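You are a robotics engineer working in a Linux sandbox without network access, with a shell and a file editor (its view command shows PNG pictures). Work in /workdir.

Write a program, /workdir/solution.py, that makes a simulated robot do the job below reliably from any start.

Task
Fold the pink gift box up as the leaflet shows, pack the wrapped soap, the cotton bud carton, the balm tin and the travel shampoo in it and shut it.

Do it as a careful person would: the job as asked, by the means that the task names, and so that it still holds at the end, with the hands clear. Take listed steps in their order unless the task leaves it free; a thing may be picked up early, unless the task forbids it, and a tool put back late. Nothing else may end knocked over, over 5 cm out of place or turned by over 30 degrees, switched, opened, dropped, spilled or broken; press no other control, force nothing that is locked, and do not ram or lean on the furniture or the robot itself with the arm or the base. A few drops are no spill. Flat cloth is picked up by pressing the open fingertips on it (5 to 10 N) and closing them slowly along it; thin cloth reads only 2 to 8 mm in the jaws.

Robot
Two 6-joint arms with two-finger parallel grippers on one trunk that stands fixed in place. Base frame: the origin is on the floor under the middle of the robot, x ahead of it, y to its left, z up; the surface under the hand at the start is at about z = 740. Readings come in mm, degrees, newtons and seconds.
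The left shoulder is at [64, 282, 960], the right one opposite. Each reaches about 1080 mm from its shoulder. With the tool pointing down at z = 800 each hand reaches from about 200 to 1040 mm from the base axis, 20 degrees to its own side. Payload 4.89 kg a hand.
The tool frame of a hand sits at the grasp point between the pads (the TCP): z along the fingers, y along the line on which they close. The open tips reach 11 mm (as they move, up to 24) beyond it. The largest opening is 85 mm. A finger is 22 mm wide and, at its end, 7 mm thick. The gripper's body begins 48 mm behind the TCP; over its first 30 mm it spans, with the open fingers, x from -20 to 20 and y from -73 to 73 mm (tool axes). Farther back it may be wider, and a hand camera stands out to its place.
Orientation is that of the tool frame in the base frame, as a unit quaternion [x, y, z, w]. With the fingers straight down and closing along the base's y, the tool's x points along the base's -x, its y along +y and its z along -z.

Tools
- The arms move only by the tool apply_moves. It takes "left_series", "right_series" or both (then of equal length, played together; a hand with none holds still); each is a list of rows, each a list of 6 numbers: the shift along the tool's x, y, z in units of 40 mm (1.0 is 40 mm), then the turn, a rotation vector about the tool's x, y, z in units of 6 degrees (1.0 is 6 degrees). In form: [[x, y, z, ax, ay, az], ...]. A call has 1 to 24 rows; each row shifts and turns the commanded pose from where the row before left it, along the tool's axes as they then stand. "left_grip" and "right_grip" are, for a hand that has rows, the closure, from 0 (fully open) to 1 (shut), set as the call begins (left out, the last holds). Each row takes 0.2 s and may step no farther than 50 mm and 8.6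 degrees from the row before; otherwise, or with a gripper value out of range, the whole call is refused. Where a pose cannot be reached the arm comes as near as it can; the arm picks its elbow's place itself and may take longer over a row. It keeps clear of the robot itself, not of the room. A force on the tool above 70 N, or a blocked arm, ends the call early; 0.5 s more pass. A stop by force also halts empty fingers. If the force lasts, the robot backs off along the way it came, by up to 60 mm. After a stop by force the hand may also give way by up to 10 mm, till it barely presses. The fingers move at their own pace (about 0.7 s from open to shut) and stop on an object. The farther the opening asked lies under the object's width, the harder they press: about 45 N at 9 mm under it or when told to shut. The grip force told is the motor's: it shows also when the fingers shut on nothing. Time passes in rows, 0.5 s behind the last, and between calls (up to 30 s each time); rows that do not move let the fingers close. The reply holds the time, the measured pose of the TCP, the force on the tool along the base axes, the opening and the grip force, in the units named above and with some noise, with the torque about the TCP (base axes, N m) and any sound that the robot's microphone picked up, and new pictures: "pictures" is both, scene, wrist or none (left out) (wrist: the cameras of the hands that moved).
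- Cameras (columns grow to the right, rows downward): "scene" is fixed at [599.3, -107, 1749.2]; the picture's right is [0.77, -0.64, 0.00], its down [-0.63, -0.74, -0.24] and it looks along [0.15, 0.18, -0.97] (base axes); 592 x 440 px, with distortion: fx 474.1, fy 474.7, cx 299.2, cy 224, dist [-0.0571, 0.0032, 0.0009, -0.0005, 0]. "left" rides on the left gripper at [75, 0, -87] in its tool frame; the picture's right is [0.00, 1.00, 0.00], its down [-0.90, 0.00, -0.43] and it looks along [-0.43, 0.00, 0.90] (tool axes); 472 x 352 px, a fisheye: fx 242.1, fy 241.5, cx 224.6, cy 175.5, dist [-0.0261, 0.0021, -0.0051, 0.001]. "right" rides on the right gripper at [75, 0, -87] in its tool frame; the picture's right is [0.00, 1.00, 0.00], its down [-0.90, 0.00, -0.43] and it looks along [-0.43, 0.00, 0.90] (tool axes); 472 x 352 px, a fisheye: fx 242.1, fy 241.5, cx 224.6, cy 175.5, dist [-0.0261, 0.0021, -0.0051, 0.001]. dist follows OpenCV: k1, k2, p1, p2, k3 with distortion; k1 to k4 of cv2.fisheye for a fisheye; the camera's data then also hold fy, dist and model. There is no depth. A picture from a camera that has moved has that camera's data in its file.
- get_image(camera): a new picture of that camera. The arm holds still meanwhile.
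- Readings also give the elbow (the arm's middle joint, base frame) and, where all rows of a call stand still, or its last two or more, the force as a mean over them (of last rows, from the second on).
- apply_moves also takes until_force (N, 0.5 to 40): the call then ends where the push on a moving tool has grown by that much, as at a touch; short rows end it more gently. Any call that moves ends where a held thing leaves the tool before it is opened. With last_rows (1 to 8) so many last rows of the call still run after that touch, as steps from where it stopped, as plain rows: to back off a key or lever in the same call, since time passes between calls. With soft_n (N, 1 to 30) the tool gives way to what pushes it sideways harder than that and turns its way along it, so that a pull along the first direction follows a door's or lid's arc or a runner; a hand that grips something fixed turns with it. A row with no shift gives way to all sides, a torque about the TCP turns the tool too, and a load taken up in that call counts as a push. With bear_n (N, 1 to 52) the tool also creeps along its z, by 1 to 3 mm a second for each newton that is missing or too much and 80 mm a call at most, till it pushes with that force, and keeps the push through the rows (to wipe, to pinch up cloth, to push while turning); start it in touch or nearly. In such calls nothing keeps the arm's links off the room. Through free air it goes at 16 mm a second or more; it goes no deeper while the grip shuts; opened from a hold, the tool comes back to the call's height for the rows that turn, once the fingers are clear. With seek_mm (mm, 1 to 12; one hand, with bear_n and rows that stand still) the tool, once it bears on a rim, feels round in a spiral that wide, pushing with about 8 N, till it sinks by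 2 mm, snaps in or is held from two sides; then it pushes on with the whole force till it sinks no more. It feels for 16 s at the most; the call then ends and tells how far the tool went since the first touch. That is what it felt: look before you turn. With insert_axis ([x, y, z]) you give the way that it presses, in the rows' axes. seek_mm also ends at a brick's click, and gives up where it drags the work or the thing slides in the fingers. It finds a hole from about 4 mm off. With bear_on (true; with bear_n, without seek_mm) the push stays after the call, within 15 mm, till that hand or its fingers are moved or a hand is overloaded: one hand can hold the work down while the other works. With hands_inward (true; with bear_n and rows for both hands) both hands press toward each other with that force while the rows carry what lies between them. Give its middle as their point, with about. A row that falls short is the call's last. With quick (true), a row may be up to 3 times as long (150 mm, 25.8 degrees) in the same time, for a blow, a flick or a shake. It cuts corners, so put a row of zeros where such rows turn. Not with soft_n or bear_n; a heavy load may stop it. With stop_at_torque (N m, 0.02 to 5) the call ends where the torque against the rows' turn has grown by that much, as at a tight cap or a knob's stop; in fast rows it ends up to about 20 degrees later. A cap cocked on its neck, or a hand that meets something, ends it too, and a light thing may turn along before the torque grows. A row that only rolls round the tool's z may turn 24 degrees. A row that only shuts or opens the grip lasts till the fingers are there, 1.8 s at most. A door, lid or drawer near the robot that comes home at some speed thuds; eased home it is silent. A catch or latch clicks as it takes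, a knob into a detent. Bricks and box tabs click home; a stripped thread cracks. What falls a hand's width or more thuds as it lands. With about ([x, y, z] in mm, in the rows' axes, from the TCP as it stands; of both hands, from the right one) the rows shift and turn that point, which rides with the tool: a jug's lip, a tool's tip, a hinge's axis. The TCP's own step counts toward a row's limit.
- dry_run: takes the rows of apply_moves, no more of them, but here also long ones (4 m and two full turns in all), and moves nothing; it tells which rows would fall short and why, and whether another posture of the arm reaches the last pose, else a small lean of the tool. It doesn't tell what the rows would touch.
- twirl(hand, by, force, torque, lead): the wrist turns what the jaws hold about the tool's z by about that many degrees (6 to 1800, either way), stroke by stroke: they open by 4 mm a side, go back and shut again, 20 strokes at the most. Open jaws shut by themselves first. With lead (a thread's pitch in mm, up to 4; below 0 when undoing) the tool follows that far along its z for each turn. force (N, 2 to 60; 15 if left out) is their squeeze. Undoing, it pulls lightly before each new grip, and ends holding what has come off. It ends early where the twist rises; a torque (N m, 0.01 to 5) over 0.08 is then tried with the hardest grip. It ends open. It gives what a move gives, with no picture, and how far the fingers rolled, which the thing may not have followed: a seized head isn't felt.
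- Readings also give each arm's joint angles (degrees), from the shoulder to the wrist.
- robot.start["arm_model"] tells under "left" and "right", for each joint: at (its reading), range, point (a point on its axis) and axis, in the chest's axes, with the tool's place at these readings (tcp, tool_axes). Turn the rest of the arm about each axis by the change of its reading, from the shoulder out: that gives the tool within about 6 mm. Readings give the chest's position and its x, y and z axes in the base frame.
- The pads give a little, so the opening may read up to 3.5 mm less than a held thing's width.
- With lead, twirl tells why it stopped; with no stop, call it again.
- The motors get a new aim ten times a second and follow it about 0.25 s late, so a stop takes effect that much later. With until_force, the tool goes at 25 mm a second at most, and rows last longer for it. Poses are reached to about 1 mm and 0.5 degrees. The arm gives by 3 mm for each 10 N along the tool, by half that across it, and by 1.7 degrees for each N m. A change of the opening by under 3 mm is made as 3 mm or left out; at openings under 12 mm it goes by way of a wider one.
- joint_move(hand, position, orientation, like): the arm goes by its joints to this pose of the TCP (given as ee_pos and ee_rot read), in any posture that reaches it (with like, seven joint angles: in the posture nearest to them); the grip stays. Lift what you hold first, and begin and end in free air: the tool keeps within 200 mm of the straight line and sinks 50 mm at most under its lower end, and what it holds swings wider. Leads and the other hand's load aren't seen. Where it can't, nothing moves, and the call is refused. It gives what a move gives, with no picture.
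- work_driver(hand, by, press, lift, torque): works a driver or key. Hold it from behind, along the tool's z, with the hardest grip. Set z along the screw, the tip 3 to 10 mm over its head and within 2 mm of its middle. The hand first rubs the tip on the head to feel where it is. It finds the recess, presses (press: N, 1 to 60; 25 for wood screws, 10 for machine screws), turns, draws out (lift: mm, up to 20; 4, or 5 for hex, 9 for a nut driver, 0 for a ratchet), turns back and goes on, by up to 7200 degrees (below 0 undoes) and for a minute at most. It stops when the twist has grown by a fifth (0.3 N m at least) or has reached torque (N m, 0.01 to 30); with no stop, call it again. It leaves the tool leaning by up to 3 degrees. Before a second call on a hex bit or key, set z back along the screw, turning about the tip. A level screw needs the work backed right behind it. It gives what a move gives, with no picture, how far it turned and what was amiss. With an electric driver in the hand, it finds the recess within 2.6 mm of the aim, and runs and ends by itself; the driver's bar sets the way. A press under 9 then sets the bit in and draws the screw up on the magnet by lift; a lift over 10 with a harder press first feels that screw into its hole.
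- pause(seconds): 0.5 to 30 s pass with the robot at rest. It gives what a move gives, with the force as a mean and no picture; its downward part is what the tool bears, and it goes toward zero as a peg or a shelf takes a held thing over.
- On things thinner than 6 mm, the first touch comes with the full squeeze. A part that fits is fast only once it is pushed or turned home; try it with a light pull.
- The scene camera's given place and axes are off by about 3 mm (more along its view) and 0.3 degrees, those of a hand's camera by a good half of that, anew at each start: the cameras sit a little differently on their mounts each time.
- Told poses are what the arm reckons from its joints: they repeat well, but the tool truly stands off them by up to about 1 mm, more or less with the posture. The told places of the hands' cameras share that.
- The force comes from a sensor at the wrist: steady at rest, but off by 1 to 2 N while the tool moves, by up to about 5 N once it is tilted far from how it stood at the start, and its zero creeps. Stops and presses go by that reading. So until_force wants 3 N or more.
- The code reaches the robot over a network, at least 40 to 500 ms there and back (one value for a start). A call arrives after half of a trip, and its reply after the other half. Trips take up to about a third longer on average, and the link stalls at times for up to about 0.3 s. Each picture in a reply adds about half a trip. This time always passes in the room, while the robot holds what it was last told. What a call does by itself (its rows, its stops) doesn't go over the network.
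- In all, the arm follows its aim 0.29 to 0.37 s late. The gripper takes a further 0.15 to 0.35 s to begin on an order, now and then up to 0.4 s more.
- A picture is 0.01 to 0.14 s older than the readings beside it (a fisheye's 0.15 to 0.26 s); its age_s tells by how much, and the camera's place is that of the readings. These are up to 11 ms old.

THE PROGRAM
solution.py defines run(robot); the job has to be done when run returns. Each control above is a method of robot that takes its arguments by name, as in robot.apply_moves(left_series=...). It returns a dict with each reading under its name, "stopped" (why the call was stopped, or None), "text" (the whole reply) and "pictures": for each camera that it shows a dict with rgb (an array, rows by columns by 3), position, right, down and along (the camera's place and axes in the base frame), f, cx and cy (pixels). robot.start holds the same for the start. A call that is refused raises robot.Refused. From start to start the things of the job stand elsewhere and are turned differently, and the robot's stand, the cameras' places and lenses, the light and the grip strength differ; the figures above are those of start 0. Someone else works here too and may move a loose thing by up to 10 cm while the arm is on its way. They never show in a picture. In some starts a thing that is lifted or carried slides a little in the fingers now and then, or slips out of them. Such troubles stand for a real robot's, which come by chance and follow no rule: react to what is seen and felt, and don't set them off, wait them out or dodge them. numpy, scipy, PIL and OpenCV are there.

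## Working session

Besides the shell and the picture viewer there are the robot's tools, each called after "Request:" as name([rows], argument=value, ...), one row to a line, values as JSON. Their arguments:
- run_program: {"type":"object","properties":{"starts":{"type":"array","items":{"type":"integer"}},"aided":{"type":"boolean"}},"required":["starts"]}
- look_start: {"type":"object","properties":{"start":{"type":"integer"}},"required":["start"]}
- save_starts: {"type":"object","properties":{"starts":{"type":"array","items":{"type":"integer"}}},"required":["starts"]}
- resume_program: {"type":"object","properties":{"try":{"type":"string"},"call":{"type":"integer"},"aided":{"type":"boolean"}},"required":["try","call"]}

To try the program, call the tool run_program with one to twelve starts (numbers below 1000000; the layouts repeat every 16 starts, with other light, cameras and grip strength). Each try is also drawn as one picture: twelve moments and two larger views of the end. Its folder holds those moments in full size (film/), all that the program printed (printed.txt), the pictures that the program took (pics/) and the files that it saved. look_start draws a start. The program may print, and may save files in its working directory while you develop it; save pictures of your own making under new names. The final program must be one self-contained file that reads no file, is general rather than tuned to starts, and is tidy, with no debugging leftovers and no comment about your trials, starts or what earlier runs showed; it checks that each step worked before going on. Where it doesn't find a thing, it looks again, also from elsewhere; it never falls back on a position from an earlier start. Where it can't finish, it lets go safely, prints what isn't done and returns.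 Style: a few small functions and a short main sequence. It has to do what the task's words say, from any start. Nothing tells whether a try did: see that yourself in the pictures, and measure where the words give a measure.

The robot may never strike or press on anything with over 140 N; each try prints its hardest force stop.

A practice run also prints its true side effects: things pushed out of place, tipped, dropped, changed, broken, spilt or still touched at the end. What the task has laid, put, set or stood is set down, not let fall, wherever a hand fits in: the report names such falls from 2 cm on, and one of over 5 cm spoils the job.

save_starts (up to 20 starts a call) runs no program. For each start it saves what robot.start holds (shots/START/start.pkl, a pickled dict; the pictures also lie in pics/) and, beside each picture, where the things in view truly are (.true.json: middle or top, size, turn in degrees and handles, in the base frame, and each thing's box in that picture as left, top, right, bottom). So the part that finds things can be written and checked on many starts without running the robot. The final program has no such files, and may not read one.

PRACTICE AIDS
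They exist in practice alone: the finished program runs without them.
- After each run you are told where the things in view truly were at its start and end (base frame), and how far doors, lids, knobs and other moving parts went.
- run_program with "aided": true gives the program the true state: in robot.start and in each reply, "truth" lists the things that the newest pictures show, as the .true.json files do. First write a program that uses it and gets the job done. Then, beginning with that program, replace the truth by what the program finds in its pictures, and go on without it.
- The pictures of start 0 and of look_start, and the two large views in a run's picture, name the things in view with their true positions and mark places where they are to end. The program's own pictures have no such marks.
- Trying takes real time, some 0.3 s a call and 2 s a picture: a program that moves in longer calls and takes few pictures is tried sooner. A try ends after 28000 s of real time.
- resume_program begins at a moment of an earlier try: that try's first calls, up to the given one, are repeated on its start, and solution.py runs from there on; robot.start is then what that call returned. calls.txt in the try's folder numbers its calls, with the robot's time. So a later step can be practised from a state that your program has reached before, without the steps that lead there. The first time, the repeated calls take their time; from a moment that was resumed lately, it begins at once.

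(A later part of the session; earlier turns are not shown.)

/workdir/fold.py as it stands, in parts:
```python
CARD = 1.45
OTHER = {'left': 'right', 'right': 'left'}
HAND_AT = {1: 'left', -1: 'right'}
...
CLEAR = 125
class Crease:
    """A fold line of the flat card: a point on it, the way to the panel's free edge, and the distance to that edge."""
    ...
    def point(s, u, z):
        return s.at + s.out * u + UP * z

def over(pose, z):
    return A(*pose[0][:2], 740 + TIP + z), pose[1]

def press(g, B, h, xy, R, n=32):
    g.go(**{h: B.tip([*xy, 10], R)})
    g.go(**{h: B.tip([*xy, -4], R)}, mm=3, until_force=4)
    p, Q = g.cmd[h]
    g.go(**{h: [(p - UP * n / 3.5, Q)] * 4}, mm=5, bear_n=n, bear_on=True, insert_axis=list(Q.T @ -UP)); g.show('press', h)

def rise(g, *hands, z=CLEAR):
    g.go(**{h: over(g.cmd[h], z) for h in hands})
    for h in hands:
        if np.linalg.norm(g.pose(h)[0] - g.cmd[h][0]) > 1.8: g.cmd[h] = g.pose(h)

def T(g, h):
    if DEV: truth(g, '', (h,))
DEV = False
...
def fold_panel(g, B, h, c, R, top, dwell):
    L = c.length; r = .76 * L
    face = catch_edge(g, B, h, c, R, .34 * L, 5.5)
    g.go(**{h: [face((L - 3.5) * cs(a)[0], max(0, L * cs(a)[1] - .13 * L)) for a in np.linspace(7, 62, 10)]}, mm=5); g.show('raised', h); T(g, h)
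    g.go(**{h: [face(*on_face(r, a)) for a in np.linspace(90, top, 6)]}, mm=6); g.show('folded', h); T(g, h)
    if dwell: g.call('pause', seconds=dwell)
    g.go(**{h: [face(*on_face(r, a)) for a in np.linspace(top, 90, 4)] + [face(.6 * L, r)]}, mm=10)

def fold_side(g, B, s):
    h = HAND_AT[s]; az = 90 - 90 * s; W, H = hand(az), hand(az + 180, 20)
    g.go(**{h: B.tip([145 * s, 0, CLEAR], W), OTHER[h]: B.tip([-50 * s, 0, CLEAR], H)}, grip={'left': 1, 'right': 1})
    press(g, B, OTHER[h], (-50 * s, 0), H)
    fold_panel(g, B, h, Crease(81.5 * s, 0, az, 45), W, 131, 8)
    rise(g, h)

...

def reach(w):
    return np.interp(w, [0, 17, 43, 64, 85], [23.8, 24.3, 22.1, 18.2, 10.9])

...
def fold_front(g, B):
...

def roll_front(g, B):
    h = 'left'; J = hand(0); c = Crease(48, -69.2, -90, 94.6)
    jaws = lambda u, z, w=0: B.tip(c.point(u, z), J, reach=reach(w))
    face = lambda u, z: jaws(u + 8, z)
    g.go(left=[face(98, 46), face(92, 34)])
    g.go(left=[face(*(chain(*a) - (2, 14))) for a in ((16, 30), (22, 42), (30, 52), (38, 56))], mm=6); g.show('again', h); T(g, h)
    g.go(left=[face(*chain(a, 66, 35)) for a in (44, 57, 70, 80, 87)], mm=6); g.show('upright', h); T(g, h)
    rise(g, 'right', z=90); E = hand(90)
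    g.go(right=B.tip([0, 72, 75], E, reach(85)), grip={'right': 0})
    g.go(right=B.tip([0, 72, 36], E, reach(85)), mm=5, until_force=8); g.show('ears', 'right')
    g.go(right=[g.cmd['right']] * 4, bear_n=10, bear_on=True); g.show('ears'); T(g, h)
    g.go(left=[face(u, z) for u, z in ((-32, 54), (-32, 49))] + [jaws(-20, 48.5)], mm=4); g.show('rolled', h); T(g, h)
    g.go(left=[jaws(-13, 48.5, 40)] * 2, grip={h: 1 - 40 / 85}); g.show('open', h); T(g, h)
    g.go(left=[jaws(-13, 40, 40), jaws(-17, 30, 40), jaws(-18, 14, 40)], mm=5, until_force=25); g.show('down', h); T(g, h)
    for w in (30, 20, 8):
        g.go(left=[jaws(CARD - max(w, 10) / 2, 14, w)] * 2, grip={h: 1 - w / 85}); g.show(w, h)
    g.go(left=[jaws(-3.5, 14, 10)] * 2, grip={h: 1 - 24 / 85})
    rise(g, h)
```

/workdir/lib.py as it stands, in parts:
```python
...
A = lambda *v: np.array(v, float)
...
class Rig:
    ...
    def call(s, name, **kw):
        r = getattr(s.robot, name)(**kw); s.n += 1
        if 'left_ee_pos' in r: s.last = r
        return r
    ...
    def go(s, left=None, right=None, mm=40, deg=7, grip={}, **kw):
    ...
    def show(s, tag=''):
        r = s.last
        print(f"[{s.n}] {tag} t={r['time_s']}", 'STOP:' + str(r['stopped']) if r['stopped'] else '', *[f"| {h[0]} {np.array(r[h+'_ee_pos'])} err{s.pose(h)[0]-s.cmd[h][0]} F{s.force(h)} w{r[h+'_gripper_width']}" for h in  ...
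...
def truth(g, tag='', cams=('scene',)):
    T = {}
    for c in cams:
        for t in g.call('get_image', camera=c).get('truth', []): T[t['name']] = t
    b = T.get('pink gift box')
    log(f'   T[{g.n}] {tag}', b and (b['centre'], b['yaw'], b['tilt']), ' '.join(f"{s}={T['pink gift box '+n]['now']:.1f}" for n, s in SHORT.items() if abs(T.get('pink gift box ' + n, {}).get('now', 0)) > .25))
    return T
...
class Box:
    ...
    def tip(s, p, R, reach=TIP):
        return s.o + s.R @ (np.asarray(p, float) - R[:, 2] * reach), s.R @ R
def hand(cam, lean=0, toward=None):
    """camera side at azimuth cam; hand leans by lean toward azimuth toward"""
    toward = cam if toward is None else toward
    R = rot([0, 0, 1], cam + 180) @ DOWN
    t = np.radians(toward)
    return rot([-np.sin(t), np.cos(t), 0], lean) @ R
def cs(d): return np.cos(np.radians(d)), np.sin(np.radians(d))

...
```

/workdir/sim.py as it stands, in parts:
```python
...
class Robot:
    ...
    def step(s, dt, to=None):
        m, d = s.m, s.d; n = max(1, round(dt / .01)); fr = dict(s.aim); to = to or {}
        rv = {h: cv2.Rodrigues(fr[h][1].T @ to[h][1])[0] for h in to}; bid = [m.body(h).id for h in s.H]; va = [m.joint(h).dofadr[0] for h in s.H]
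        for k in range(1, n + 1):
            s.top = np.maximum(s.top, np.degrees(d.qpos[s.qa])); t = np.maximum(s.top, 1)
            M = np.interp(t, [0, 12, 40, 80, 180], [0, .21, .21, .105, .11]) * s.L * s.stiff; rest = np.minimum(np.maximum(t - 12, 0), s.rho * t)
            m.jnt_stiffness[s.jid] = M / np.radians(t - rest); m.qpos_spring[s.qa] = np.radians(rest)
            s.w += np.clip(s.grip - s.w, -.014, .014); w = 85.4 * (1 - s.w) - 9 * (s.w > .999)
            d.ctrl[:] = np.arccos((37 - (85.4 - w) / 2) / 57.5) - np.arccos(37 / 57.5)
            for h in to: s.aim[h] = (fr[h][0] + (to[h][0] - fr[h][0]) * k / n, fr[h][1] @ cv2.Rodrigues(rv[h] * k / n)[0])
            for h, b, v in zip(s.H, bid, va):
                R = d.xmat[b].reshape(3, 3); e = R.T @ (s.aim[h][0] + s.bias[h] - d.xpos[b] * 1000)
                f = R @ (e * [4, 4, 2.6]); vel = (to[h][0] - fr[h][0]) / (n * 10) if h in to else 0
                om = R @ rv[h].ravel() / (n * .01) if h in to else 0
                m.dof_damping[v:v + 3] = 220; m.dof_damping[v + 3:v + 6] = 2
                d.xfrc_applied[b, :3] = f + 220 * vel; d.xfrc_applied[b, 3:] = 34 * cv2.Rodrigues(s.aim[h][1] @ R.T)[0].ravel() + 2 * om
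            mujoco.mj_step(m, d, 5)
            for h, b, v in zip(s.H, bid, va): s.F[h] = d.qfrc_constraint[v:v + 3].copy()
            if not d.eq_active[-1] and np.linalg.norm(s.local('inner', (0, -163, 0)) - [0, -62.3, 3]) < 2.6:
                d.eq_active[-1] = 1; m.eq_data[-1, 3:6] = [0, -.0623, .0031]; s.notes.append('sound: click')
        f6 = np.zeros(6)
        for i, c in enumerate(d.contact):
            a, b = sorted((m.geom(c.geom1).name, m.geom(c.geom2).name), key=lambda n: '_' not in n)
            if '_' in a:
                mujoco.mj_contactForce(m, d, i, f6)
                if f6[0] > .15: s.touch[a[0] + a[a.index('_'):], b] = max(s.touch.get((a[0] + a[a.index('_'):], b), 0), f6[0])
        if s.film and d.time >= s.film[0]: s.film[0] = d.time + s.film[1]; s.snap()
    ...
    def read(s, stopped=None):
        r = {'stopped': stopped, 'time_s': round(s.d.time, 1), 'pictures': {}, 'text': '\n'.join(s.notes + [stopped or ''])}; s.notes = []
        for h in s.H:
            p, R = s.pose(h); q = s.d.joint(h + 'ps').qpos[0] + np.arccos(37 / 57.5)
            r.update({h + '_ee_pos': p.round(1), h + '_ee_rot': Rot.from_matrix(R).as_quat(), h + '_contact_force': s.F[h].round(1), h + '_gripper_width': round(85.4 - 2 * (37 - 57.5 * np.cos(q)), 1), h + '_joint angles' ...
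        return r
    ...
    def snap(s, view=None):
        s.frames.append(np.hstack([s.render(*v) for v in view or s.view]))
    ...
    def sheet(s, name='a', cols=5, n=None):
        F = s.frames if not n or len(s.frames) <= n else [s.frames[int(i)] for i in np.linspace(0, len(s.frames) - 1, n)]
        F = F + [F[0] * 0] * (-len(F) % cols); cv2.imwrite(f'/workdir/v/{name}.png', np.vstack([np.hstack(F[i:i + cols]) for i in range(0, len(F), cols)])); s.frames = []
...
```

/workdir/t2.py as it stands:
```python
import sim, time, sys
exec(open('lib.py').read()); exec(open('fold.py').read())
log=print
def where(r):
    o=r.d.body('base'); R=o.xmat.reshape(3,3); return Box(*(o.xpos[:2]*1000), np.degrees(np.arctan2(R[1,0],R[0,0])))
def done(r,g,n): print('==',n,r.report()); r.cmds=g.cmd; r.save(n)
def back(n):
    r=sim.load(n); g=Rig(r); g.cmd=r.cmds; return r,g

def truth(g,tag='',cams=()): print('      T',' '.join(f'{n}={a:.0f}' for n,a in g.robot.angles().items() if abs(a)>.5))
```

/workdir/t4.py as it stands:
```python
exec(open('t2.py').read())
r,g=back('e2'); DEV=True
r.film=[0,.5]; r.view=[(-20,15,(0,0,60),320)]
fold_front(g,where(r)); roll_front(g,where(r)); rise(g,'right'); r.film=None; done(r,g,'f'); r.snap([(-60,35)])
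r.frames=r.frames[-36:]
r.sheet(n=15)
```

```bash
cd /workdir
python - <<'EOF'
import re
s=open('fold.py').read()
a=s.index('def fold_side'); b=s.index('def reach(w)')
s=s[:a]+'''def hold_base(g, B, s):
    """The hand at side s comes over the box and the other one presses its base down."""
    h = HAND_AT[s]; az = 90 - 90 * s; W, H = hand(az), hand(az + 180, 20)
    g.go(**{h: B.tip([145 * s, 0, CLEAR], W), OTHER[h]: B.tip([-42 * s, 0, CLEAR], H)}, grip={'left': 1, 'right': 1})
    press(g, B, OTHER[h], (-42 * s, 0), H)

def fold_side(g, B, s):
    h = HAND_AT[s]; az = 90 - 90 * s
    fold_panel(g, B, h, Crease(81.5 * s, 0, az, 45), hand(az), 162, 8)
    rise(g, h)

def fold_ears(g, B, s):
    h = HAND_AT[s]
    for e, top, dwell in ((1, 165, 8), (-1, 150, 4)):
        W = hand(90 - 90 * s - 40 * s * e)
        def at(a, off=0, r=38):
            c, n = cs(a); normal = A(s * c, e * n, 0)
            reach = 11 * abs(normal @ W[:, 0]) + 8 * abs(normal @ W[:, 1])
            return B.tip(A(s * 81.5, e * 66, 12) + r * A(-s * n, e * c, 0) + normal * (CARD + off + reach), W)
        g.go(**{h: [over(at(-45, 20), 75), at(-45, 20)]})
        g.go(**{h: [at(a, max(0, 4 - a / 4)) for a in np.linspace(-45, top, 14)]}, mm=14); g.show('ear', h); T(g, h)
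        g.call('pause', seconds=dwell)
        g.go(**{h: [at(a) for a in np.linspace(top, 70, 5)] + [at(55, 12), over(at(55, 12), 75)]}, mm=25); T(g, h)
    W = hand(90 - 90 * s); side = lambda u, z: B.tip([s * (92.5 + u), 0, z], W)
    g.go(**{h: [side(30, 75), side(30, 28), side(0, 28), side(0, 28), side(20, 28)]}, mm=25)
    rise(g, h)

'''+s[b:]
a=s.index('    rise(g, \'right\', z=90); E = hand(90)'); b=s.index('    g.go(left=[face(u, z) for u, z in ((-32, 54)')
s=s[:a]+s[b:]
open('fold.py','w').write(s)
EOF
cat > t3.py <<'EOF'
exec(open('t2.py').read())
r=sim.Robot(rho=.55); g=Rig(r); r.view=[(-60,35)]; DEV=True
hold_base(g,where(r),1); fold_side(g,where(r),1); rise(g,'right'); done(r,g,'s1')
hold_base(g,where(r),-1); fold_side(g,where(r),-1); done(r,g,'s2')
fold_ears(g,where(r),-1); done(r,g,'e1'); rise(g,'left')
hold_base(g,where(r),1); fold_ears(g,where(r),1); rise(g,'right'); done(r,g,'e2')
EOF
time python t3.py | cut -c1-250
```

```text
[4] press | r e[ 0.  -0.1  9.1] F[ 0.   4.9 31.8] 
[9] bite u-0.1 | l e[-0.   3.7 -0. ] F[-0.1 14.7  0.1] 
      T R=19
      T R=7
[11] raised | l e[-0.   1.4  1.2] F[-0.   5.8  3.4] 
      T R=61
[12] folded | l e[-0.1  7.4 15.3] F[-0.2 29.7 39.9] 
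      T R=128 Rbe=-5 Rfe=-4
== s1 t=26 box [599.7 -10.3 741.5] yaw 89.7 tilt 0 R=78/128
      r_pad>base:21 l_pad>table:2 l_pad>R:19 {'x': 152, 'z': 76, 'q6': 71, 'gap': 62}
[20] press | l e[0.  0.  9.1] F[-0.  -4.1 26. ] 
[25] bite u-0.0 | r e[-0.1 -3.4 -0.2] F[ -0.  -13.9  -0.1] 
      T R=78 L=19 Rbe=-1 Rfe=-1
      T R=78 L=7 Rbe=-1 Rfe=-1
[27] raised | r e[-0.1 -1.2  0.8] F[-0.1 -5.   2.3] 
      T R=78 L=61 Rbe=-1 Rfe=-1
[28] folded | r e[-0.1 -6.6 14.6] F[  0.  -26.4  38.3] 
      T R=77 L=128 Rbe=-1 Lbe=-5 Rfe=-1 Lfe=-5
== s2 t=49 box [599.6  -0.1 741.5] yaw 89.9 tilt 0 R=77/128 L=78/128
      l_pad>base:13 r_pad>table:2 r_pad>L:14 {'x': 174, 'z': 76, 'q6': 71, 'gap': 62}
[33] ear | r e[-0.   0.2  0.2] F[-0.   0.8  0.8] 
      T R=77 L=74 Rbe=-1 Lbe=159 Rfe=-1 Lfe=-1
      T R=77 L=73 Rbe=-1 Lbe=97 Rfe=-1 Lfe=-1
[37] ear | r e[-0.   0.2  0.2] F[0.3 0.8 0.7] 
      T R=77 L=76 Rbe=-1 Lbe=97 Rfe=-1 Lfe=146
      T R=77 L=63 Rbe=-1 Lbe=97 Rfe=-1 Lfe=73
== e1 t=73 box [599.7   0.1 741.5] yaw 89.8 tilt 0 R=77/128 L=78/128 Lbe=97/160 Lfe=73/147
      l_pad>base:12 r_back>Lbe:2 r_pad>Lbe:2 r_back>Lfe:2 r_pad>Lfe:2 r_foll>Lfe:14 r_pad>L:6 {'x': 162, 'z': 79, 'q6': 71, 'gap': 24}
[46] press | r e[0.  0.  9.1] F[ 0.   4.9 31.8] 
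[48] ear | l e[-0.  -0.3  0.3] F[-0.  -0.8  0.8] 
      T R=74 L=78 Rbe=159 Lbe=97 Rfe=-1 Lfe=73
      T R=73 L=78 Rbe=97 Lbe=97 Rfe=-1 Lfe=73
[52] ear | l e[ 0.1 -0.3  0.3] F[ 0.3 -0.9  0.8] 
      T R=76 L=78 Rbe=97 Lbe=97 Rfe=146 Lfe=73
      T R=63 L=78 Rbe=97 Lbe=97 Rfe=73 Lfe=73
== e2 t=102 box [599.6  -0.8 741.5] yaw 89.8 tilt 0 R=78/128 L=78/128 Rbe=97/161 Lbe=97/160 Rfe=73/148 Lfe=73/147
      r_pad>base:10 l_back>Rbe:2 l_pad>Rbe:1 l_back>Rfe:2 l_pad>Rfe:2 l_foll>Rfe:14 l_pad>R:4 {'x': 162, 'z': 76, 'q6': 71, 'gap': 33}
real	0m12.521s
user	0m12.167s
sys	0m0.153s
```

```bash
cd /workdir && python - <<'EOF'
s=open('sim.py').read()
s=s.replace("            s.w += np.clip(","            for i, n in enumerate(s.J):\n                if n in 'RL':\n                    for e in ('be', 'fe'): m.geom(n + e).contype = m.geom(n + e).conaffinity = int(d.qpos[s.qa[i]] < 1.85 or d.joint(n + e).qpos[0] > .5)\n            s.w += np.clip(")
open('sim.py','w').write(s)
s=open('fold.py').read()
s=s.replace("e * 66, 12)","e * 66, 16)")
open('fold.py','w').write(s)
EOF
sed -i 's/rho=.55/rho=.53/' t3.py; time python t3.py | cut -c1-250 | grep -A1 '==' ; python t4.py | cut -c1-250
```

```text
Traceback (most recent call last):
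  File "/workdir/t3.py", line 3, in <module>
    hold_base(g,where(r),1); fold_side(g,where(r),1); rise(g,'right'); done(r,g,'s1')
    ~~~~~~~~~^^^^^^^^^^^^^^
  File "<string>", line 63, in hold_base
  File "<string>", line 46, in go
  File "<string>", line 23, in call
  File "/workdir/sim.py", line 166, in apply_moves
    s.cmd.update(to); s.step(.2, to)
                      ~~~~~~^^^^^^^^
  File "/workdir/sim.py", line 111, in step
    for h in to: s.aim[h] = (fr[h][0] + (to[h][0] - fr[h][0]) * k / n, fr[h][1] @ cv2.Rodrigues(rv[h] * k / n)[0])
                                        ~~~~~~~~~~~~~~~~~~~~~~~~~~^~~
TypeError: ufunc 'divide' not supported for the input types, and the inputs could not be safely coerced to any supported types according to the casting rule ''safe''

real	0m0.366s
user	0m0.523s
sys	0m0.045s
Traceback (most recent call last):
  File "/workdir/t4.py", line 4, in <module>
    fold_front(g,where(r)); roll_front(g,where(r)); rise(g,'right'); r.film=None; done(r,g,'f'); r.snap([(-60,35)])
    ~~~~~~~~~~^^^^^^^^^^^^
  File "<string>", line 96, in fold_front
  File "<string>", line 46, in go
  File "<string>", line 23, in call
  File "/workdir/sim.py", line 166, in apply_moves
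    s.cmd.update(to); s.step(.2, to)
                      ~~~~~~^^^^^^^^
  File "/workdir/sim.py", line 111, in step
    for h in to: s.aim[h] = (fr[h][0] + (to[h][0] - fr[h][0]) * k / n, fr[h][1] @ cv2.Rodrigues(rv[h] * k / n)[0])
                                        ~~~~~~~~~~~~~~~~~~~~~~~~~~^~~
TypeError: ufunc 'divide' not supported for the input types, and the inputs could not be safely coerced to any supported types according to the casting rule ''safe''
```

```bash
cd /workdir && python - <<'EOF'
s=open('sim.py').read()
s=s.replace("for i, n in enumerate(s.J):\n                if n in 'RL':\n                    for e in ('be', 'fe'): m.geom(n + e).contype = m.geom(n + e).conaffinity = int(d.qpos[s.qa[i]] < 1.85 or d.joint(n + e).qpos[0] > .5)","for nm in 'RL':\n                for en in ('be', 'fe'): m.geom(nm + en).contype = m.geom(nm + en).conaffinity = int(d.joint(nm).qpos[0] < 1.85 or d.joint(nm + en).qpos[0] > .5)")
open('sim.py','w').write(s)
EOF
time python t3.py | cut -c1-250 | grep -A1 '==' ; python t4.py | cut -c1-250
```

```text
== s1 t=26 box [599.9  -2.2 741.5] yaw 90.0 tilt 0 R=94/159
      r_pad>base:21 l_pad>table:2 l_pad>R:13 {'x': 152, 'z': 76, 'q6': 71, 'gap': 62}
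--
== s2 t=49 box [599.9   0.1 741.5] yaw 90.0 tilt 0 R=93/159 L=94/159
      l_pad>base:11 r_pad>table:1 r_pad>L:8 {'x': 177, 'z': 76, 'q6': 71, 'gap': 62}
--
== e1 t=73 box [599.3   1.1 741.5] yaw 89.3 tilt 0 R=93/159 L=91/159 Lbe=97/165 Lfe=88/149
      l_pad>base:18 r_pad>Lbe:6 r_back>Lbe:18 r_back>Lfe:4 r_pad>Lfe:2 r_pad>L:12 {'x': 162, 'z': 77, 'q6': 71, 'gap': 30}
--
== e2 t=102 box [598.7  -1.1 741.5] yaw 90.3 tilt 0 R=91/159 L=91/159 Rbe=99/167 Lbe=97/165 Rfe=89/151 Lfe=88/149
      r_pad>base:10 l_pad>Rbe:6 l_back>Rbe:4 l_back>Rfe:2 l_pad>Rfe:1 l_pad>R:1 {'x': 161, 'z': 76, 'q6': 71, 'gap': 33}
[4] press | r e[-0.2  0.   9.1] F[ 4.   3.4 31.8] 
[9] bite u-0.2 | l e[ 2.4 -0.   0.2] F[9.7 0.2 0.6] 
      T R=91 L=91 Rbe=99 Lbe=97 Rfe=89 Lfe=88 front=11 top=8 inner=7
      T R=91 L=91 Rbe=99 Lbe=97 Rfe=89 Lfe=88
[11] raised | l e[ 1.4 -0.2  1.4] F[ 5.7 -0.5  3.6] 
      T R=91 L=90 Rbe=99 Lbe=97 Rfe=89 Lfe=88 front=32 top=40 inner=10
      T R=91 L=90 Rbe=99 Lbe=97 Rfe=89 Lfe=88 front=17 top=20 inner=-1
[14] again | l e[ 0.9 -0.1  0.9] F[ 3.8 -0.2  2.5] 
      T R=91 L=90 Rbe=99 Lbe=97 Rfe=89 Lfe=88 front=28 top=65 inner=8
[15] upright | l e[-0.1 -0.   0.1] F[0. 0. 0.] 
      T R=91 L=90 Rbe=99 Lbe=97 Rfe=89 Lfe=88 front=17 top=51
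[16] rolled | l e[ 0. -0.  0.] F[0. 0. 0.] 
      T R=91 L=90 Rbe=99 Lbe=97 Rfe=89 Lfe=88 front=17 top=51
[17] open | l e[0. 0. 0.] F[0. 0. 0.] w40.2 
      T R=91 L=90 Rbe=99 Lbe=97 Rfe=89 Lfe=88 front=17 top=51
[18] down | l e[ 0.  -0.1  0. ] F[0. 0. 0.] w40.2 
      T R=91 L=90 Rbe=99 Lbe=97 Rfe=89 Lfe=88 front=17 top=51
[19] 30 | l e[-0.  0.  0.] F[0. 0. 0.] w30.1 
[20] 20 | l e[-0.  -0.   0.1] F[0. 0. 0.] w20.1 
[21] 8 | l e[-0.  -0.1  0.1] F[0. 0. 0.] w8.0 
== f t=143 box [596.9  -1.8 741.5] yaw 90.5 tilt 0 R=91/159 L=90/159 Rbe=99/167 Lbe=97/165 Rfe=89/151 Lfe=88/149 front=17/33 top=51/87 inner=-0/11
      r_pad>base:93 l_pad>table:2 l_pad>inner:8 l_back>inner:7 {'x': 155, 'z': 73, 'q6': 72, 'gap': 50}
real	0m10.914s
user	0m11.078s
sys	0m0.040s
```

```bash
cd /workdir && python - <<'EOF'
s=open('fold.py').read()
a=s.index('def roll_front')
s=s[:a]+'''def roll_front(g, B):
    h = 'left'; J = hand(0); c = Crease(15, -69.2, -90, 94.6)
    def outer(u, z, w=50): return B.tip(c.point(u - w / 2, z), J, reach=reach(w))
    def inner(u, z, w=34): return outer(u + w, z, w)
    g.go(left=[over(g.cmd[h], 80), outer(98, 80)], grip={h: 1 - 50 / 85})
    g.go(left=[outer(98, 21)])
    g.go(left=[outer(u, z) for u, z in ((82, 21), (68, 34), (52, 46), (34, 52), (18, 47), (8, 41), (1, 40))], mm=7); g.show('upright', h); T(g, h)
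    g.call('pause', seconds=5)
    g.go(left=[outer(20, 44), outer(45, 50), outer(50, 105)], mm=15); T(g, h)
    g.go(left=[inner(70, 105), inner(70, 70)], grip={h: 1 - 34 / 85})
    g.go(left=[inner(u + 8, z) for u, z in ((40, 70), (18, 74), (0, 76), (-12, 75), (-23, 67), (-30, 57), (-32, 49))], mm=6); g.show('rolled', h); T(g, h)
    g.go(left=[inner(-25, 40), inner(-25, 30), inner(-24, 14)], mm=5, until_force=25); g.show('down', h); T(g, h)
    for w in (22, 8):
        g.go(left=[outer(CARD, 14, max(w, 10))] * 2, grip={h: 1 - w / 85}); g.show(w, h)
    g.go(left=[outer(CARD, 14, 10)] * 2, grip={h: 1 - 24 / 85})
    rise(g, h)
'''
open('fold.py','w').write(s)
EOF
cat > t4.py <<'EOF'
exec(open('t2.py').read())
r,g=back('e2'); DEV=True
r.view=[(-12,12,(0,-30,60),280)]
fold_front(g,where(r)); r.film=[0,.5]; roll_front(g,where(r)); r.film=None; rise(g,'right');  done(r,g,'f'); r.snap([(-60,35)])
r.sheet(n=20)
EOF
python t4.py | cut -c1-250
```

```text
[4] press | r e[-0.2  0.   9.1] F[ 4.   3.4 31.8] 
[9] bite u-0.2 | l e[ 2.4 -0.   0.2] F[9.7 0.2 0.6] 
      T R=91 L=91 Rbe=99 Lbe=97 Rfe=89 Lfe=88 front=11 top=8 inner=7
      T R=91 L=91 Rbe=99 Lbe=97 Rfe=89 Lfe=88
[11] raised | l e[ 1.4 -0.2  1.4] F[ 5.7 -0.5  3.6] 
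      T R=91 L=90 Rbe=99 Lbe=97 Rfe=89 Lfe=88 front=32 top=40 inner=10
      T R=91 L=90 Rbe=99 Lbe=97 Rfe=89 Lfe=88 front=17 top=20 inner=-1
[15] upright | l e[ 2.8 -0.   3.3] F[16.  -0.  16.3] w51.7 
      T R=91 L=91 Rbe=99 Lbe=97 Rfe=95 Lfe=95 front=31 top=117 inner=5
      T R=91 L=91 Rbe=99 Lbe=97 Rfe=89 Lfe=88 front=19 top=70 inner=1
[19] rolled | l e[-0.1 -0.   0. ] F[0. 0. 0.] w34.2 
      T R=91 L=91 Rbe=99 Lbe=97 Rfe=89 Lfe=88 front=19 top=70 inner=1
[20] down | l e[-0.1 -0.   0. ] F[0. 0. 0.] w34.2 
      T R=91 L=91 Rbe=99 Lbe=97 Rfe=89 Lfe=88 front=19 top=69 inner=1
[21] 22 | l e[-0. -0.  0.] F[0. 0. 0.] w22.1 
[22] 8 | l e[-0.  -0.1  0. ] F[0. 0. 0.] w8.0 
== f t=149 box [596.9  -1.8 741.6] yaw 90.6 tilt 0 R=91/159 L=91/159 Rbe=99/167 Lbe=97/165 Rfe=89/151 Lfe=88/149 front=19/37 top=69/119 inner=1/11
      r_pad>base:93 l_pad>table:2 l_pad>inner:11 l_pad>top:0 {'x': 154, 'z': 73, 'q6': 72, 'gap': 25}
```

View /workdir/v/a.png

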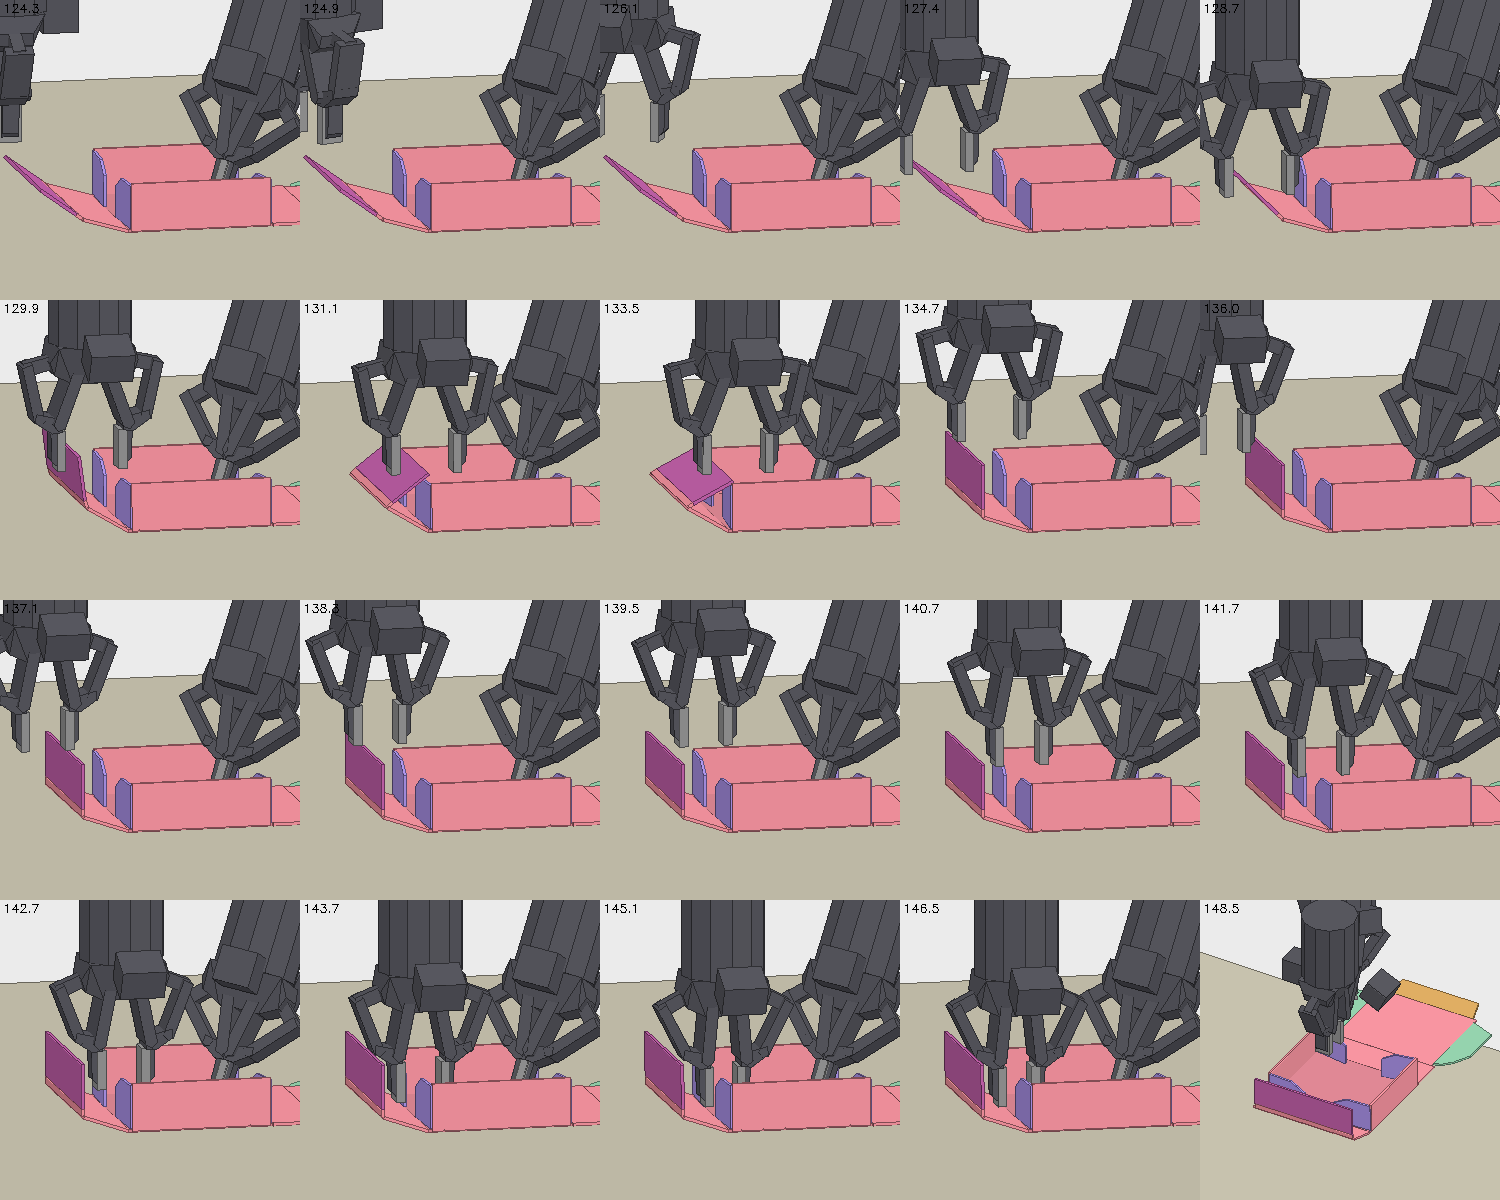

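```bash
cd /workdir && python - <<'EOF'
s=open('fold.py').read()
s=s.replace("outer(98, 21)","outer(98, 18)").replace("((82, 21), (68, 34), (52, 46), (34, 52), (18, 47), (8, 41), (1, 40))","((82, 18), (68, 26), (54, 33), (42, 35), (20, 35), (1, 37))")
open('fold.py','w').write(s)
EOF
python t4.py | cut -c1-250
```

```text
[4] press | r e[-0.2  0.   9.1] F[ 4.   3.4 31.8] 
[9] bite u-0.2 | l e[ 2.4 -0.   0.2] F[9.7 0.2 0.6] 
      T R=91 L=91 Rbe=99 Lbe=97 Rfe=89 Lfe=88 front=11 top=8 inner=7
      T R=91 L=91 Rbe=99 Lbe=97 Rfe=89 Lfe=88
[11] raised | l e[ 1.4 -0.2  1.4] F[ 5.7 -0.5  3.6] 
      T R=91 L=90 Rbe=99 Lbe=97 Rfe=89 Lfe=88 front=32 top=40 inner=10
      T R=91 L=90 Rbe=99 Lbe=97 Rfe=89 Lfe=88 front=17 top=20 inner=-1
[15] upright | l e[ 1.6 -0.  14.5] F[ 7.4 -1.  38. ] w52.4 
      T R=91 L=90 Rbe=98 Lbe=97 Rfe=89 Lfe=89 front=80 top=31
      T R=91 L=90 Rbe=98 Lbe=97 Rfe=89 Lfe=88 front=47 top=24 inner=1
[19] rolled | l e[-0.1 -0.1  1.7] F[-0.  -0.3  4.4] w34.3 
      T R=91 L=90 Rbe=98 Lbe=97 Rfe=90 Lfe=90 front=90 top=81 inner=5
[20] down | l e[-1.1 -0.   2.4] F[-4.2 -0.1  5.9] w34.7 
      T R=91 L=90 Rbe=98 Lbe=97 Rfe=90 Lfe=90 front=90 top=99 inner=53
[21] 22 | l e[-1.2 -0.   1. ] F[-5.  -0.1  2.7] w22.7 
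[22] 8 | l e[-0.6 -0.1 -0.4] F[-1.8 -0.2  3.8] w9.7 sound: click 
== f t=148 box [595.5  -1.9 741.5] yaw 90.5 tilt 0 R=91/159 L=90/159 Rbe=98/167 Lbe=97/165 Rfe=90/151 Lfe=90/149 front=89/91 top=96/100 inner=82/84
      r_pad>base:93 l_pad>table:2 l_pad>inner:18 l_pad>top:37 l_back>inner:2 l_pad>front:4 {'x': 154, 'z': 73, 'q6': 72, 'gap': 25}
```

View /workdir/v/a.png

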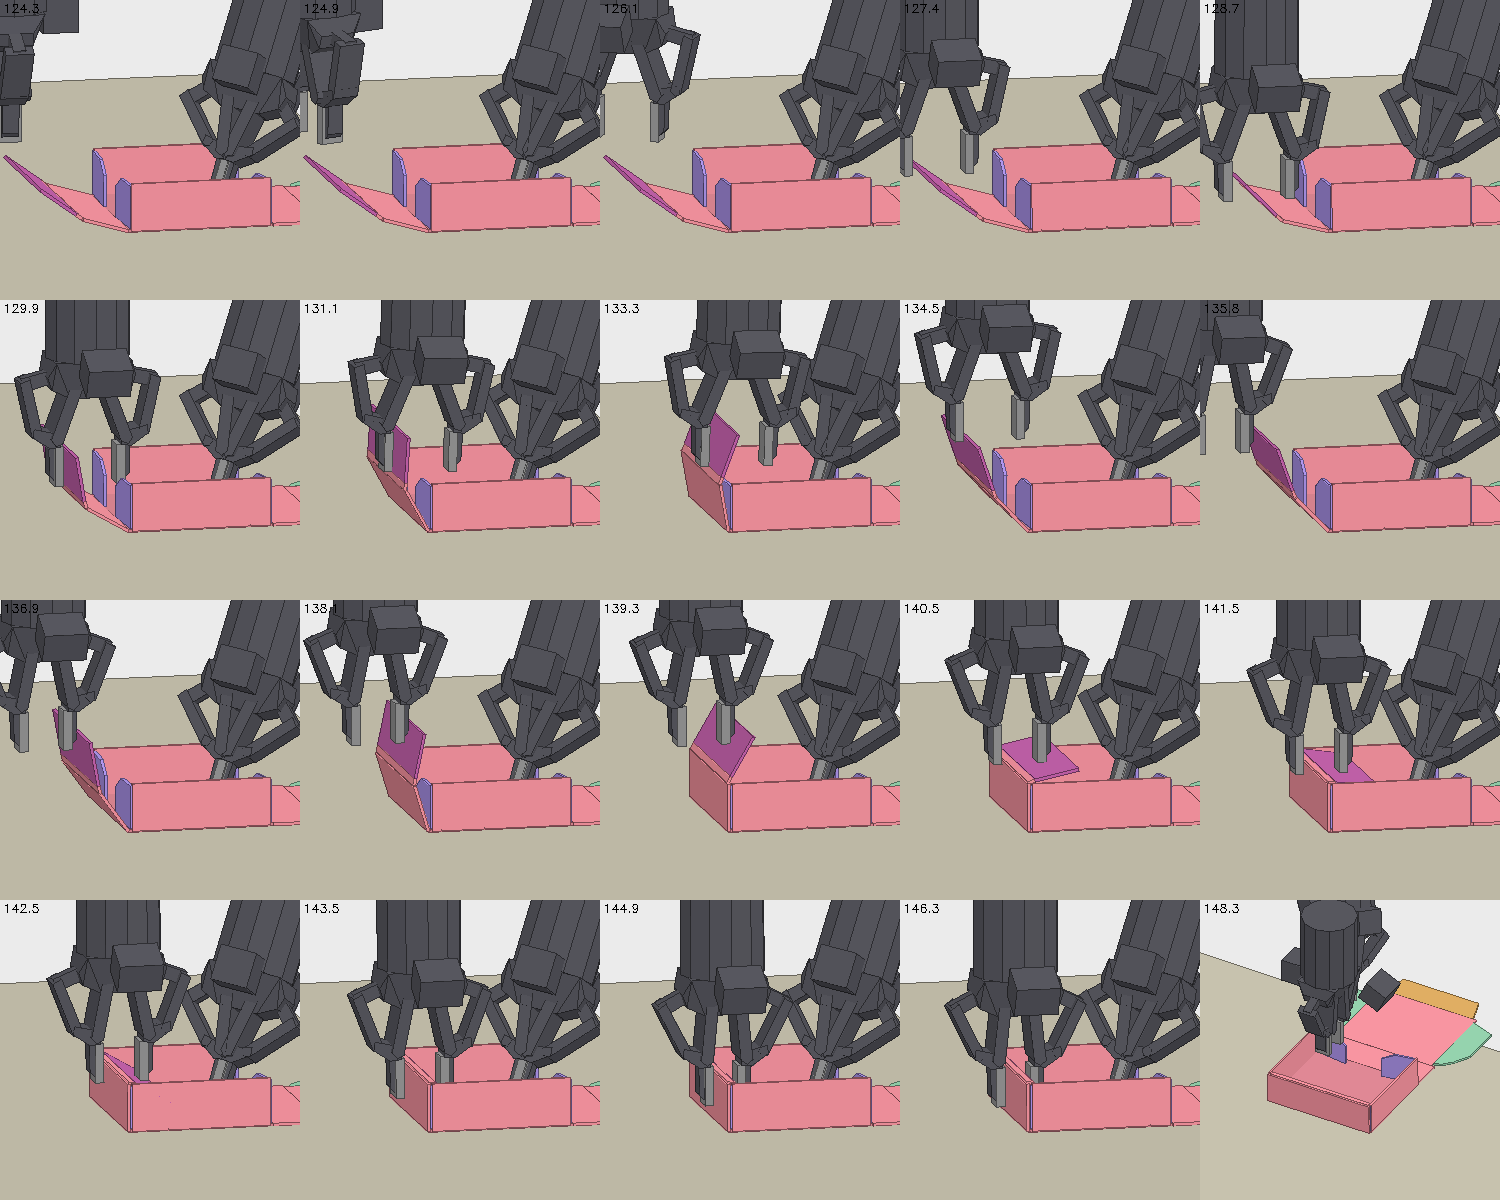

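```bash
cd /workdir && python - <<'EOF'
s=open('fold.py').read()
s=s.replace("(42, 35), (20, 35), (1, 37))","(43, 36), (32, 45), (21, 52), (8, 56), (-6, 57))")
s=s.replace("outer(20, 44), outer(45, 50), outer(50, 105)","outer(20, 54), outer(60, 54), outer(60, 105)")
s=s.replace("inner(70, 105), inner(70, 70)","inner(76, 105), inner(76, 60)").replace("((40, 70), (18, 74), (0, 76)","((45, 60), (20, 68), (0, 75)")
open('fold.py','w').write(s)
EOF
python t4.py | cut -c1-250 | tail -12
cat > e.py <<'EOF'
def seen(g, cams=('scene',)):
    b = truth(g, 'box', cams).get('pink gift box'); return Box(*b['centre'][:2], b['yaw'])
def run(robot):
    global DEV
    g = Rig(robot); B = Box(656, 3, 92); ALL = ('scene', 'left', 'right')
    hold_base(g, B, 1); fold_side(g, B, 1); rise(g, 'right'); B = seen(g)
    hold_base(g, B, -1); fold_side(g, B, -1); B = seen(g)
    DEV = True
    fold_ears(g, B, -1); rise(g, 'left'); B = seen(g, ALL)
    DEV = False
    hold_base(g, B, 1); fold_ears(g, B, 1); rise(g, 'right'); B = seen(g, ALL)
    DEV = True
    fold_front(g, B); roll_front(g, B); rise(g, 'right'); B = seen(g, ALL)
EOF
cat lib.py fold.py e.py > solution.py
```

```text
      T R=91 L=90 Rbe=99 Lbe=97 Rfe=89 Lfe=88 front=17 top=20 inner=-1
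[15] upright | l e[ 0.5 -0.   1.2] F[ 2.1 -0.2  3.1] w50.5 
      T R=91 L=90 Rbe=99 Lbe=97 Rfe=90 Lfe=90 front=90 top=28 inner=1
      T R=91 L=90 Rbe=99 Lbe=97 Rfe=89 Lfe=88 front=52 top=25 inner=1
[19] rolled | l e[ 0.  -0.   1.5] F[ 0.2 -0.3  4.1] w34.2 
      T R=91 L=90 Rbe=99 Lbe=97 Rfe=90 Lfe=90 front=90 top=82 inner=5
[20] down | l e[-1.  -0.   2.5] F[-3.9 -0.1  6.5] w34.7 
      T R=91 L=90 Rbe=99 Lbe=97 Rfe=90 Lfe=90 front=90 top=99 inner=50
[21] 22 | l e[-0.6 -0.   1.3] F[-3.5 -0.   5.2] w22.8 
[22] 8 | l e[ 0.2 -0.1  0.4] F[2.7 0.  1.2] w9.7 sound: click 
== f t=149 box [596.8  -1.9 741.5] yaw 90.5 tilt 0 R=91/159 L=90/159 Rbe=99/167 Lbe=97/165 Rfe=90/151 Lfe=90/149 front=89/91 top=96/100 inner=83/83
      r_pad>base:93 l_pad>table:2 l_pad>inner:11 l_pad>top:1 l_back>inner:1 l_pad>front:21 {'x': 154, 'z': 73, 'q6': 72, 'gap': 23}
```

Request:
resume_program(try="010_start1", call=5, aided=true)

```text
start 1: the program ran to its end; ended at 241 s after 105 calls; force stops 0; side effects: none; picture: runs/013_start1/film.png
truly, at the start (base frame, mm): pink gift box middle [762.0, 54.0, 741.0], turned 109.0 degrees; wrapped soap middle [646.0, 351.0, 749.0], turned -95.0 degrees; pink gift box inside top [760.0, 53.0, 743.0], turned 109.0 degrees; cotton bud carton middle [816.0, 398.0, 749.0], turned -90.0 degrees; balm tin middle [781.0, -297.0, 749.0], turned 160.0 degrees; travel shampoo middle [872.0, -137.0, 749.0], turned -43.0 degrees; pink gift box left lid wing middle [620.0, -93.0, 741.0], turned to 0.0 degrees (shut 90.0, open 0.0); pink gift box lid flap middle [515.0, -29.0, 741.0], turned to 0.0 degrees (shut 90.0, open 0.0); pink gift box lid middle [593.0, -3.0, 741.0], turned to 0.0 degrees (shut 90.0, open 0.0); pink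 gift box left back ear middle [709.0, -74.0, 741.0], turned to 0.0 degrees (shut 90.0, open 0.0); pink gift box right side middle [728.0, 153.0, 741.0], turned to 0.0 degrees (shut 90.0, open 0.0); pink gift box right back ear middle [642.0, 123.0, 741.0], turned to 0.0 degrees (shut 90.0, open 0.0); pink gift box back wall middle [675.0, 25.0, 741.0], turned to -0.0 degrees (shut 90.0, open 0.0); pink gift box right front ear middle [818.0, 183.0, 741.0], turned to -0.0 degrees (shut 90.0, open 0.0); pink gift box right lid wing middle [560.0, 85.0, 741.0], turned to 0.0 degrees (shut 90.0, open 0.0); pink gift box left side middle [795.0, -45.0, 741.0], turned to 0.0 degrees (shut 90.0, open 0.0)
truly, at the end (base frame, mm): pink gift box middle [662.0, 4.0, 742.0], turned 92.0 degrees; wrapped soap middle [646.0, 351.0, 749.0], turned -95.0 degrees; pink gift box inside top [661.0, 4.0, 743.0], turned 92.0 degrees; cotton bud carton middle [816.0, 398.0, 749.0], turned -90.0 degrees; balm tin middle [781.0, -297.0, 749.0], turned 160.0 degrees; travel shampoo middle [872.0, -137.0, 749.0], turned -43.0 degrees; pink gift box left back ear middle [601.0, -55.0, 764.0], turned to 95.7 degrees (shut 90.0, open 0.0); pink gift box right front ear middle [728.0, 59.0, 764.0], turned to 85.6 degrees (shut 90.0, open 0.0); pink gift box right back ear middle [597.0, 57.0, 763.0], turned to 94.6 degrees (shut 90.0, open 0.0); pink gift box left front ear middle [732.0, -47.0, 764.0], turned to 86.4 degrees (shut 90.0, open 0.0); pink gift box left side middle [665.0, -78.0, 764.0], turned to 90.4 degrees (shut 90.0, open 0.0); pink gift box back wall middle [571.0, 0.0, 742.0], turned to 0.0 degrees (shut 90.0, open 0.0); pink gift box front wall middle [754.0, 7.0, 742.0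], turned to 0.0 degrees (shut 90.0, open 0.0); pink gift box right side middle [660.0, 85.0, 764.0], turned to 91.0 degrees (shut 90.0, open 0.0); pink gift box wall top middle [780.0, 8.0, 742.0], turned to 2.5 degrees (shut 90.0, open 0.0); pink gift box inner wall middle [806.0, 9.0, 742.0], turned to -1.4 degrees (shut 90.0, open 0.0)
truly, parts that move: pink gift box left lid wing turns from 90 (shut) to 0 (open) degrees: 0 at the start, 0 to 0 on the way, 0 at the end; pink gift box lid flap turns from 90 (shut) to 0 (open) degrees: 0 at the start, 0 to 0 on the way, 0 at the end; pink gift box lid turns from 90 (shut) to 0 (open) degrees: 0 at the start, 0 to 0 on the way, -0 at the end; pink gift box left back ear turns from 90 (shut) to 0 (open) degrees: 0 at the start, -68.3 to 161.9 on the way, 95.7 at the end; pink gift box right side turns from 90 (shut) to 0 (open) degrees: 0 at the start, 0 to 157.4 on the way, 91 at the end; pink gift box right back ear turns from 90 (shut) to 0 (open) degrees: 0 at the start, -68 to 159.6 on the way, 94.6 at the end; pink gift box back wall turns from 90 (shut) to 0 (open) degrees: -0 at the start, -0 to 0.1 on the way, 0 at the end; pink gift box right front ear turns from 90 (shut) to 0 (open) degrees: -0 at the start, -68 to 148 on the way, 85.6 at the end
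```

```bash
cd /workdir && cat $(ls -d runs/*|tail -1)/log.txt | cut -c1-220
```

```text
[4] press | r e[0.  0.  8.3] F[-8.1 -2.9 30.9]
[9] bite u0.1 | l e[ 0.3  4.8 -1.4] F[ 1.5 13.1 -0.3]
[11] raised | l e[0.4 1.6 0.9] F[-0.5  6.   3.2]
[12] folded | l e[-0.1  3.4  7.6] F[-5.8 12.4 19. ]
   T[17] box ([658.0, 2.0, 742.0], 92.0, 0) Rbe=-37.1 Rfe=-37.1 R=92.9
[21] press | l e[-0.3  0.3  8.4] F[-8.   1.3 32.4]
[26] bite u-0.4 | r e[ 0.2 -4.9 -1.5] F[  2.  -14.   -0.2]
[28] raised | r e[ 0.4 -2.1  0.7] F[ 1.1 -6.2  3.7]
[29] folded | r e[ 0.  -3.8  7. ] F[ -2.8 -13.6  18.4]
   T[33] box ([659.0, 3.0, 741.0], 92.0, 0) Rbe=-37.1 Lbe=-37.6 Rfe=-37.1 Lfe=-37.5 R=92.9 L=93.0
[35] ear | r e[-0.9  0.9 -0.3] F[-0.9  1.   0.7]
   T[36]  ([660.0, 4.0, 741.0], 92.0, 0) Rbe=-37.1 Lbe=161.9 Rfe=-37.1 Lfe=-37.5 R=92.8 L=86.3
   T[39]  ([661.0, 4.0, 741.0], 92.0, 0) Rbe=-37.1 Lbe=95.7 Rfe=-37.0 R=92.8 L=86.2
[41] ear | r e[-0.6  1.3 -1.2] F[0.9 0.4 0.4]
   T[42]  ([661.0, 3.0, 741.0], 92.0, 0) Rbe=-37.1 Lbe=95.7 Rfe=-37.0 Lfe=149.4 R=92.8 L=88.6
   T[45]  ([661.0, 3.0, 741.0], 92.0, 0) Rbe=-37.1 Lbe=95.7 Rfe=-37.0 Lfe=86.4 R=92.8 L=87.4
   T[51] box ([661.0, 3.0, 742.0], 92.0, 0) Rbe=-37.1 Lbe=95.7 Rfe=-37.0 Lfe=86.4 R=92.8 L=90.4
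[55] press | r e[0.1 0.2 8.3] F[-8.  -3.2 30.8]
[57] ear | l e[-0.8 -1.2  0.3] F[-0.4 -0.6  0.3]
[61] ear | l e[-0.4 -0.5  0.1] F[ 1.5 -0.8  0. ]
   T[69] box ([662.0, 3.0, 742.0], 92.0, 0) Rbe=94.6 Lbe=95.7 Rfe=85.6 Lfe=86.4 R=92.0 L=90.4
[73] press | r e[-0.2  0.   8.4] F[-5.7 -4.1 31. ]
[78] bite u0.1 | l e[2.7 1.4 1.6] F[8.1 1.2 1.2]
   T[79]  ([662.0, 4.0, 741.0], 92.0, 0) Rbe=94.6 Lbe=95.7 Rfe=85.6 Lfe=86.4 R=91.5 L=90.4 front=10.1 top=10.2 inner=9.2
   T[81]  ([662.0, 4.0, 741.0], 92.0, 0) Rbe=94.6 Lbe=95.7 Rfe=85.6 Lfe=86.4 R=91.5 L=90.4
[82] raised | l e[ 0.9 -0.2  0.4] F[ 0.9 -0.5 -0.1]
   T[83]  ([662.0, 4.0, 741.0], 92.0, 0) Rbe=94.6 Lbe=95.7 Rfe=85.6 Lfe=86.4 R=91.3 L=90.4 top=2.5 inner=-1.5
   T[85]  ([662.0, 4.0, 741.0], 92.0, 0) Rbe=94.6 Lbe=95.7 Rfe=85.6 Lfe=86.4 R=91.3 L=90.4 top=2.5 inner=-1.5
[88] upright | l e[0.2 0.7 1.1] F[0.8 0.1 0.5] w50.0
   T[89]  ([663.0, 4.0, 741.0], 92.0, 0) Rbe=94.6 Lbe=95.7 Rfe=85.6 Lfe=86.4 R=91.0 L=90.4 top=2.5 inner=-1.4
   T[92]  ([663.0, 4.0, 741.0], 92.0, 0) Rbe=94.6 Lbe=95.7 Rfe=85.6 Lfe=86.4 R=91.0 L=90.4 top=2.5 inner=-1.4
[94] rolled | l e[-0.1  0.3  0. ] F[ 0.6 -0.7  0.6] w34.0
   T[95]  ([663.0, 4.0, 741.0], 92.0, 0) Rbe=94.6 Lbe=95.7 Rfe=85.6 Lfe=86.4 R=91.0 L=90.4 top=2.5 inner=-1.4
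[96] down | l e[-0.5 -0.1  0.9] F[-0.1  0.   0.2] w34.0
   T[97]  ([663.0, 4.0, 741.0], 92.0, 0) Rbe=94.6 Lbe=95.7 Rfe=85.6 Lfe=86.4 R=91.0 L=90.4 top=2.5 inner=-1.4
[98] 22 | l e[-0.4  0.3  0.1] F[ 0.2 -0.5  0. ] w22.1
[99] 8 | l e[-0.6  0.6  0.3] F[-0.3 -0.5  1.3] w8.4
   T[105] box ([662.0, 4.0, 742.0], 92.0, 0) Rbe=94.6 Lbe=95.7 Rfe=85.6 Lfe=86.4 R=91.0 L=90.4 top=2.5 inner=-1.4
```

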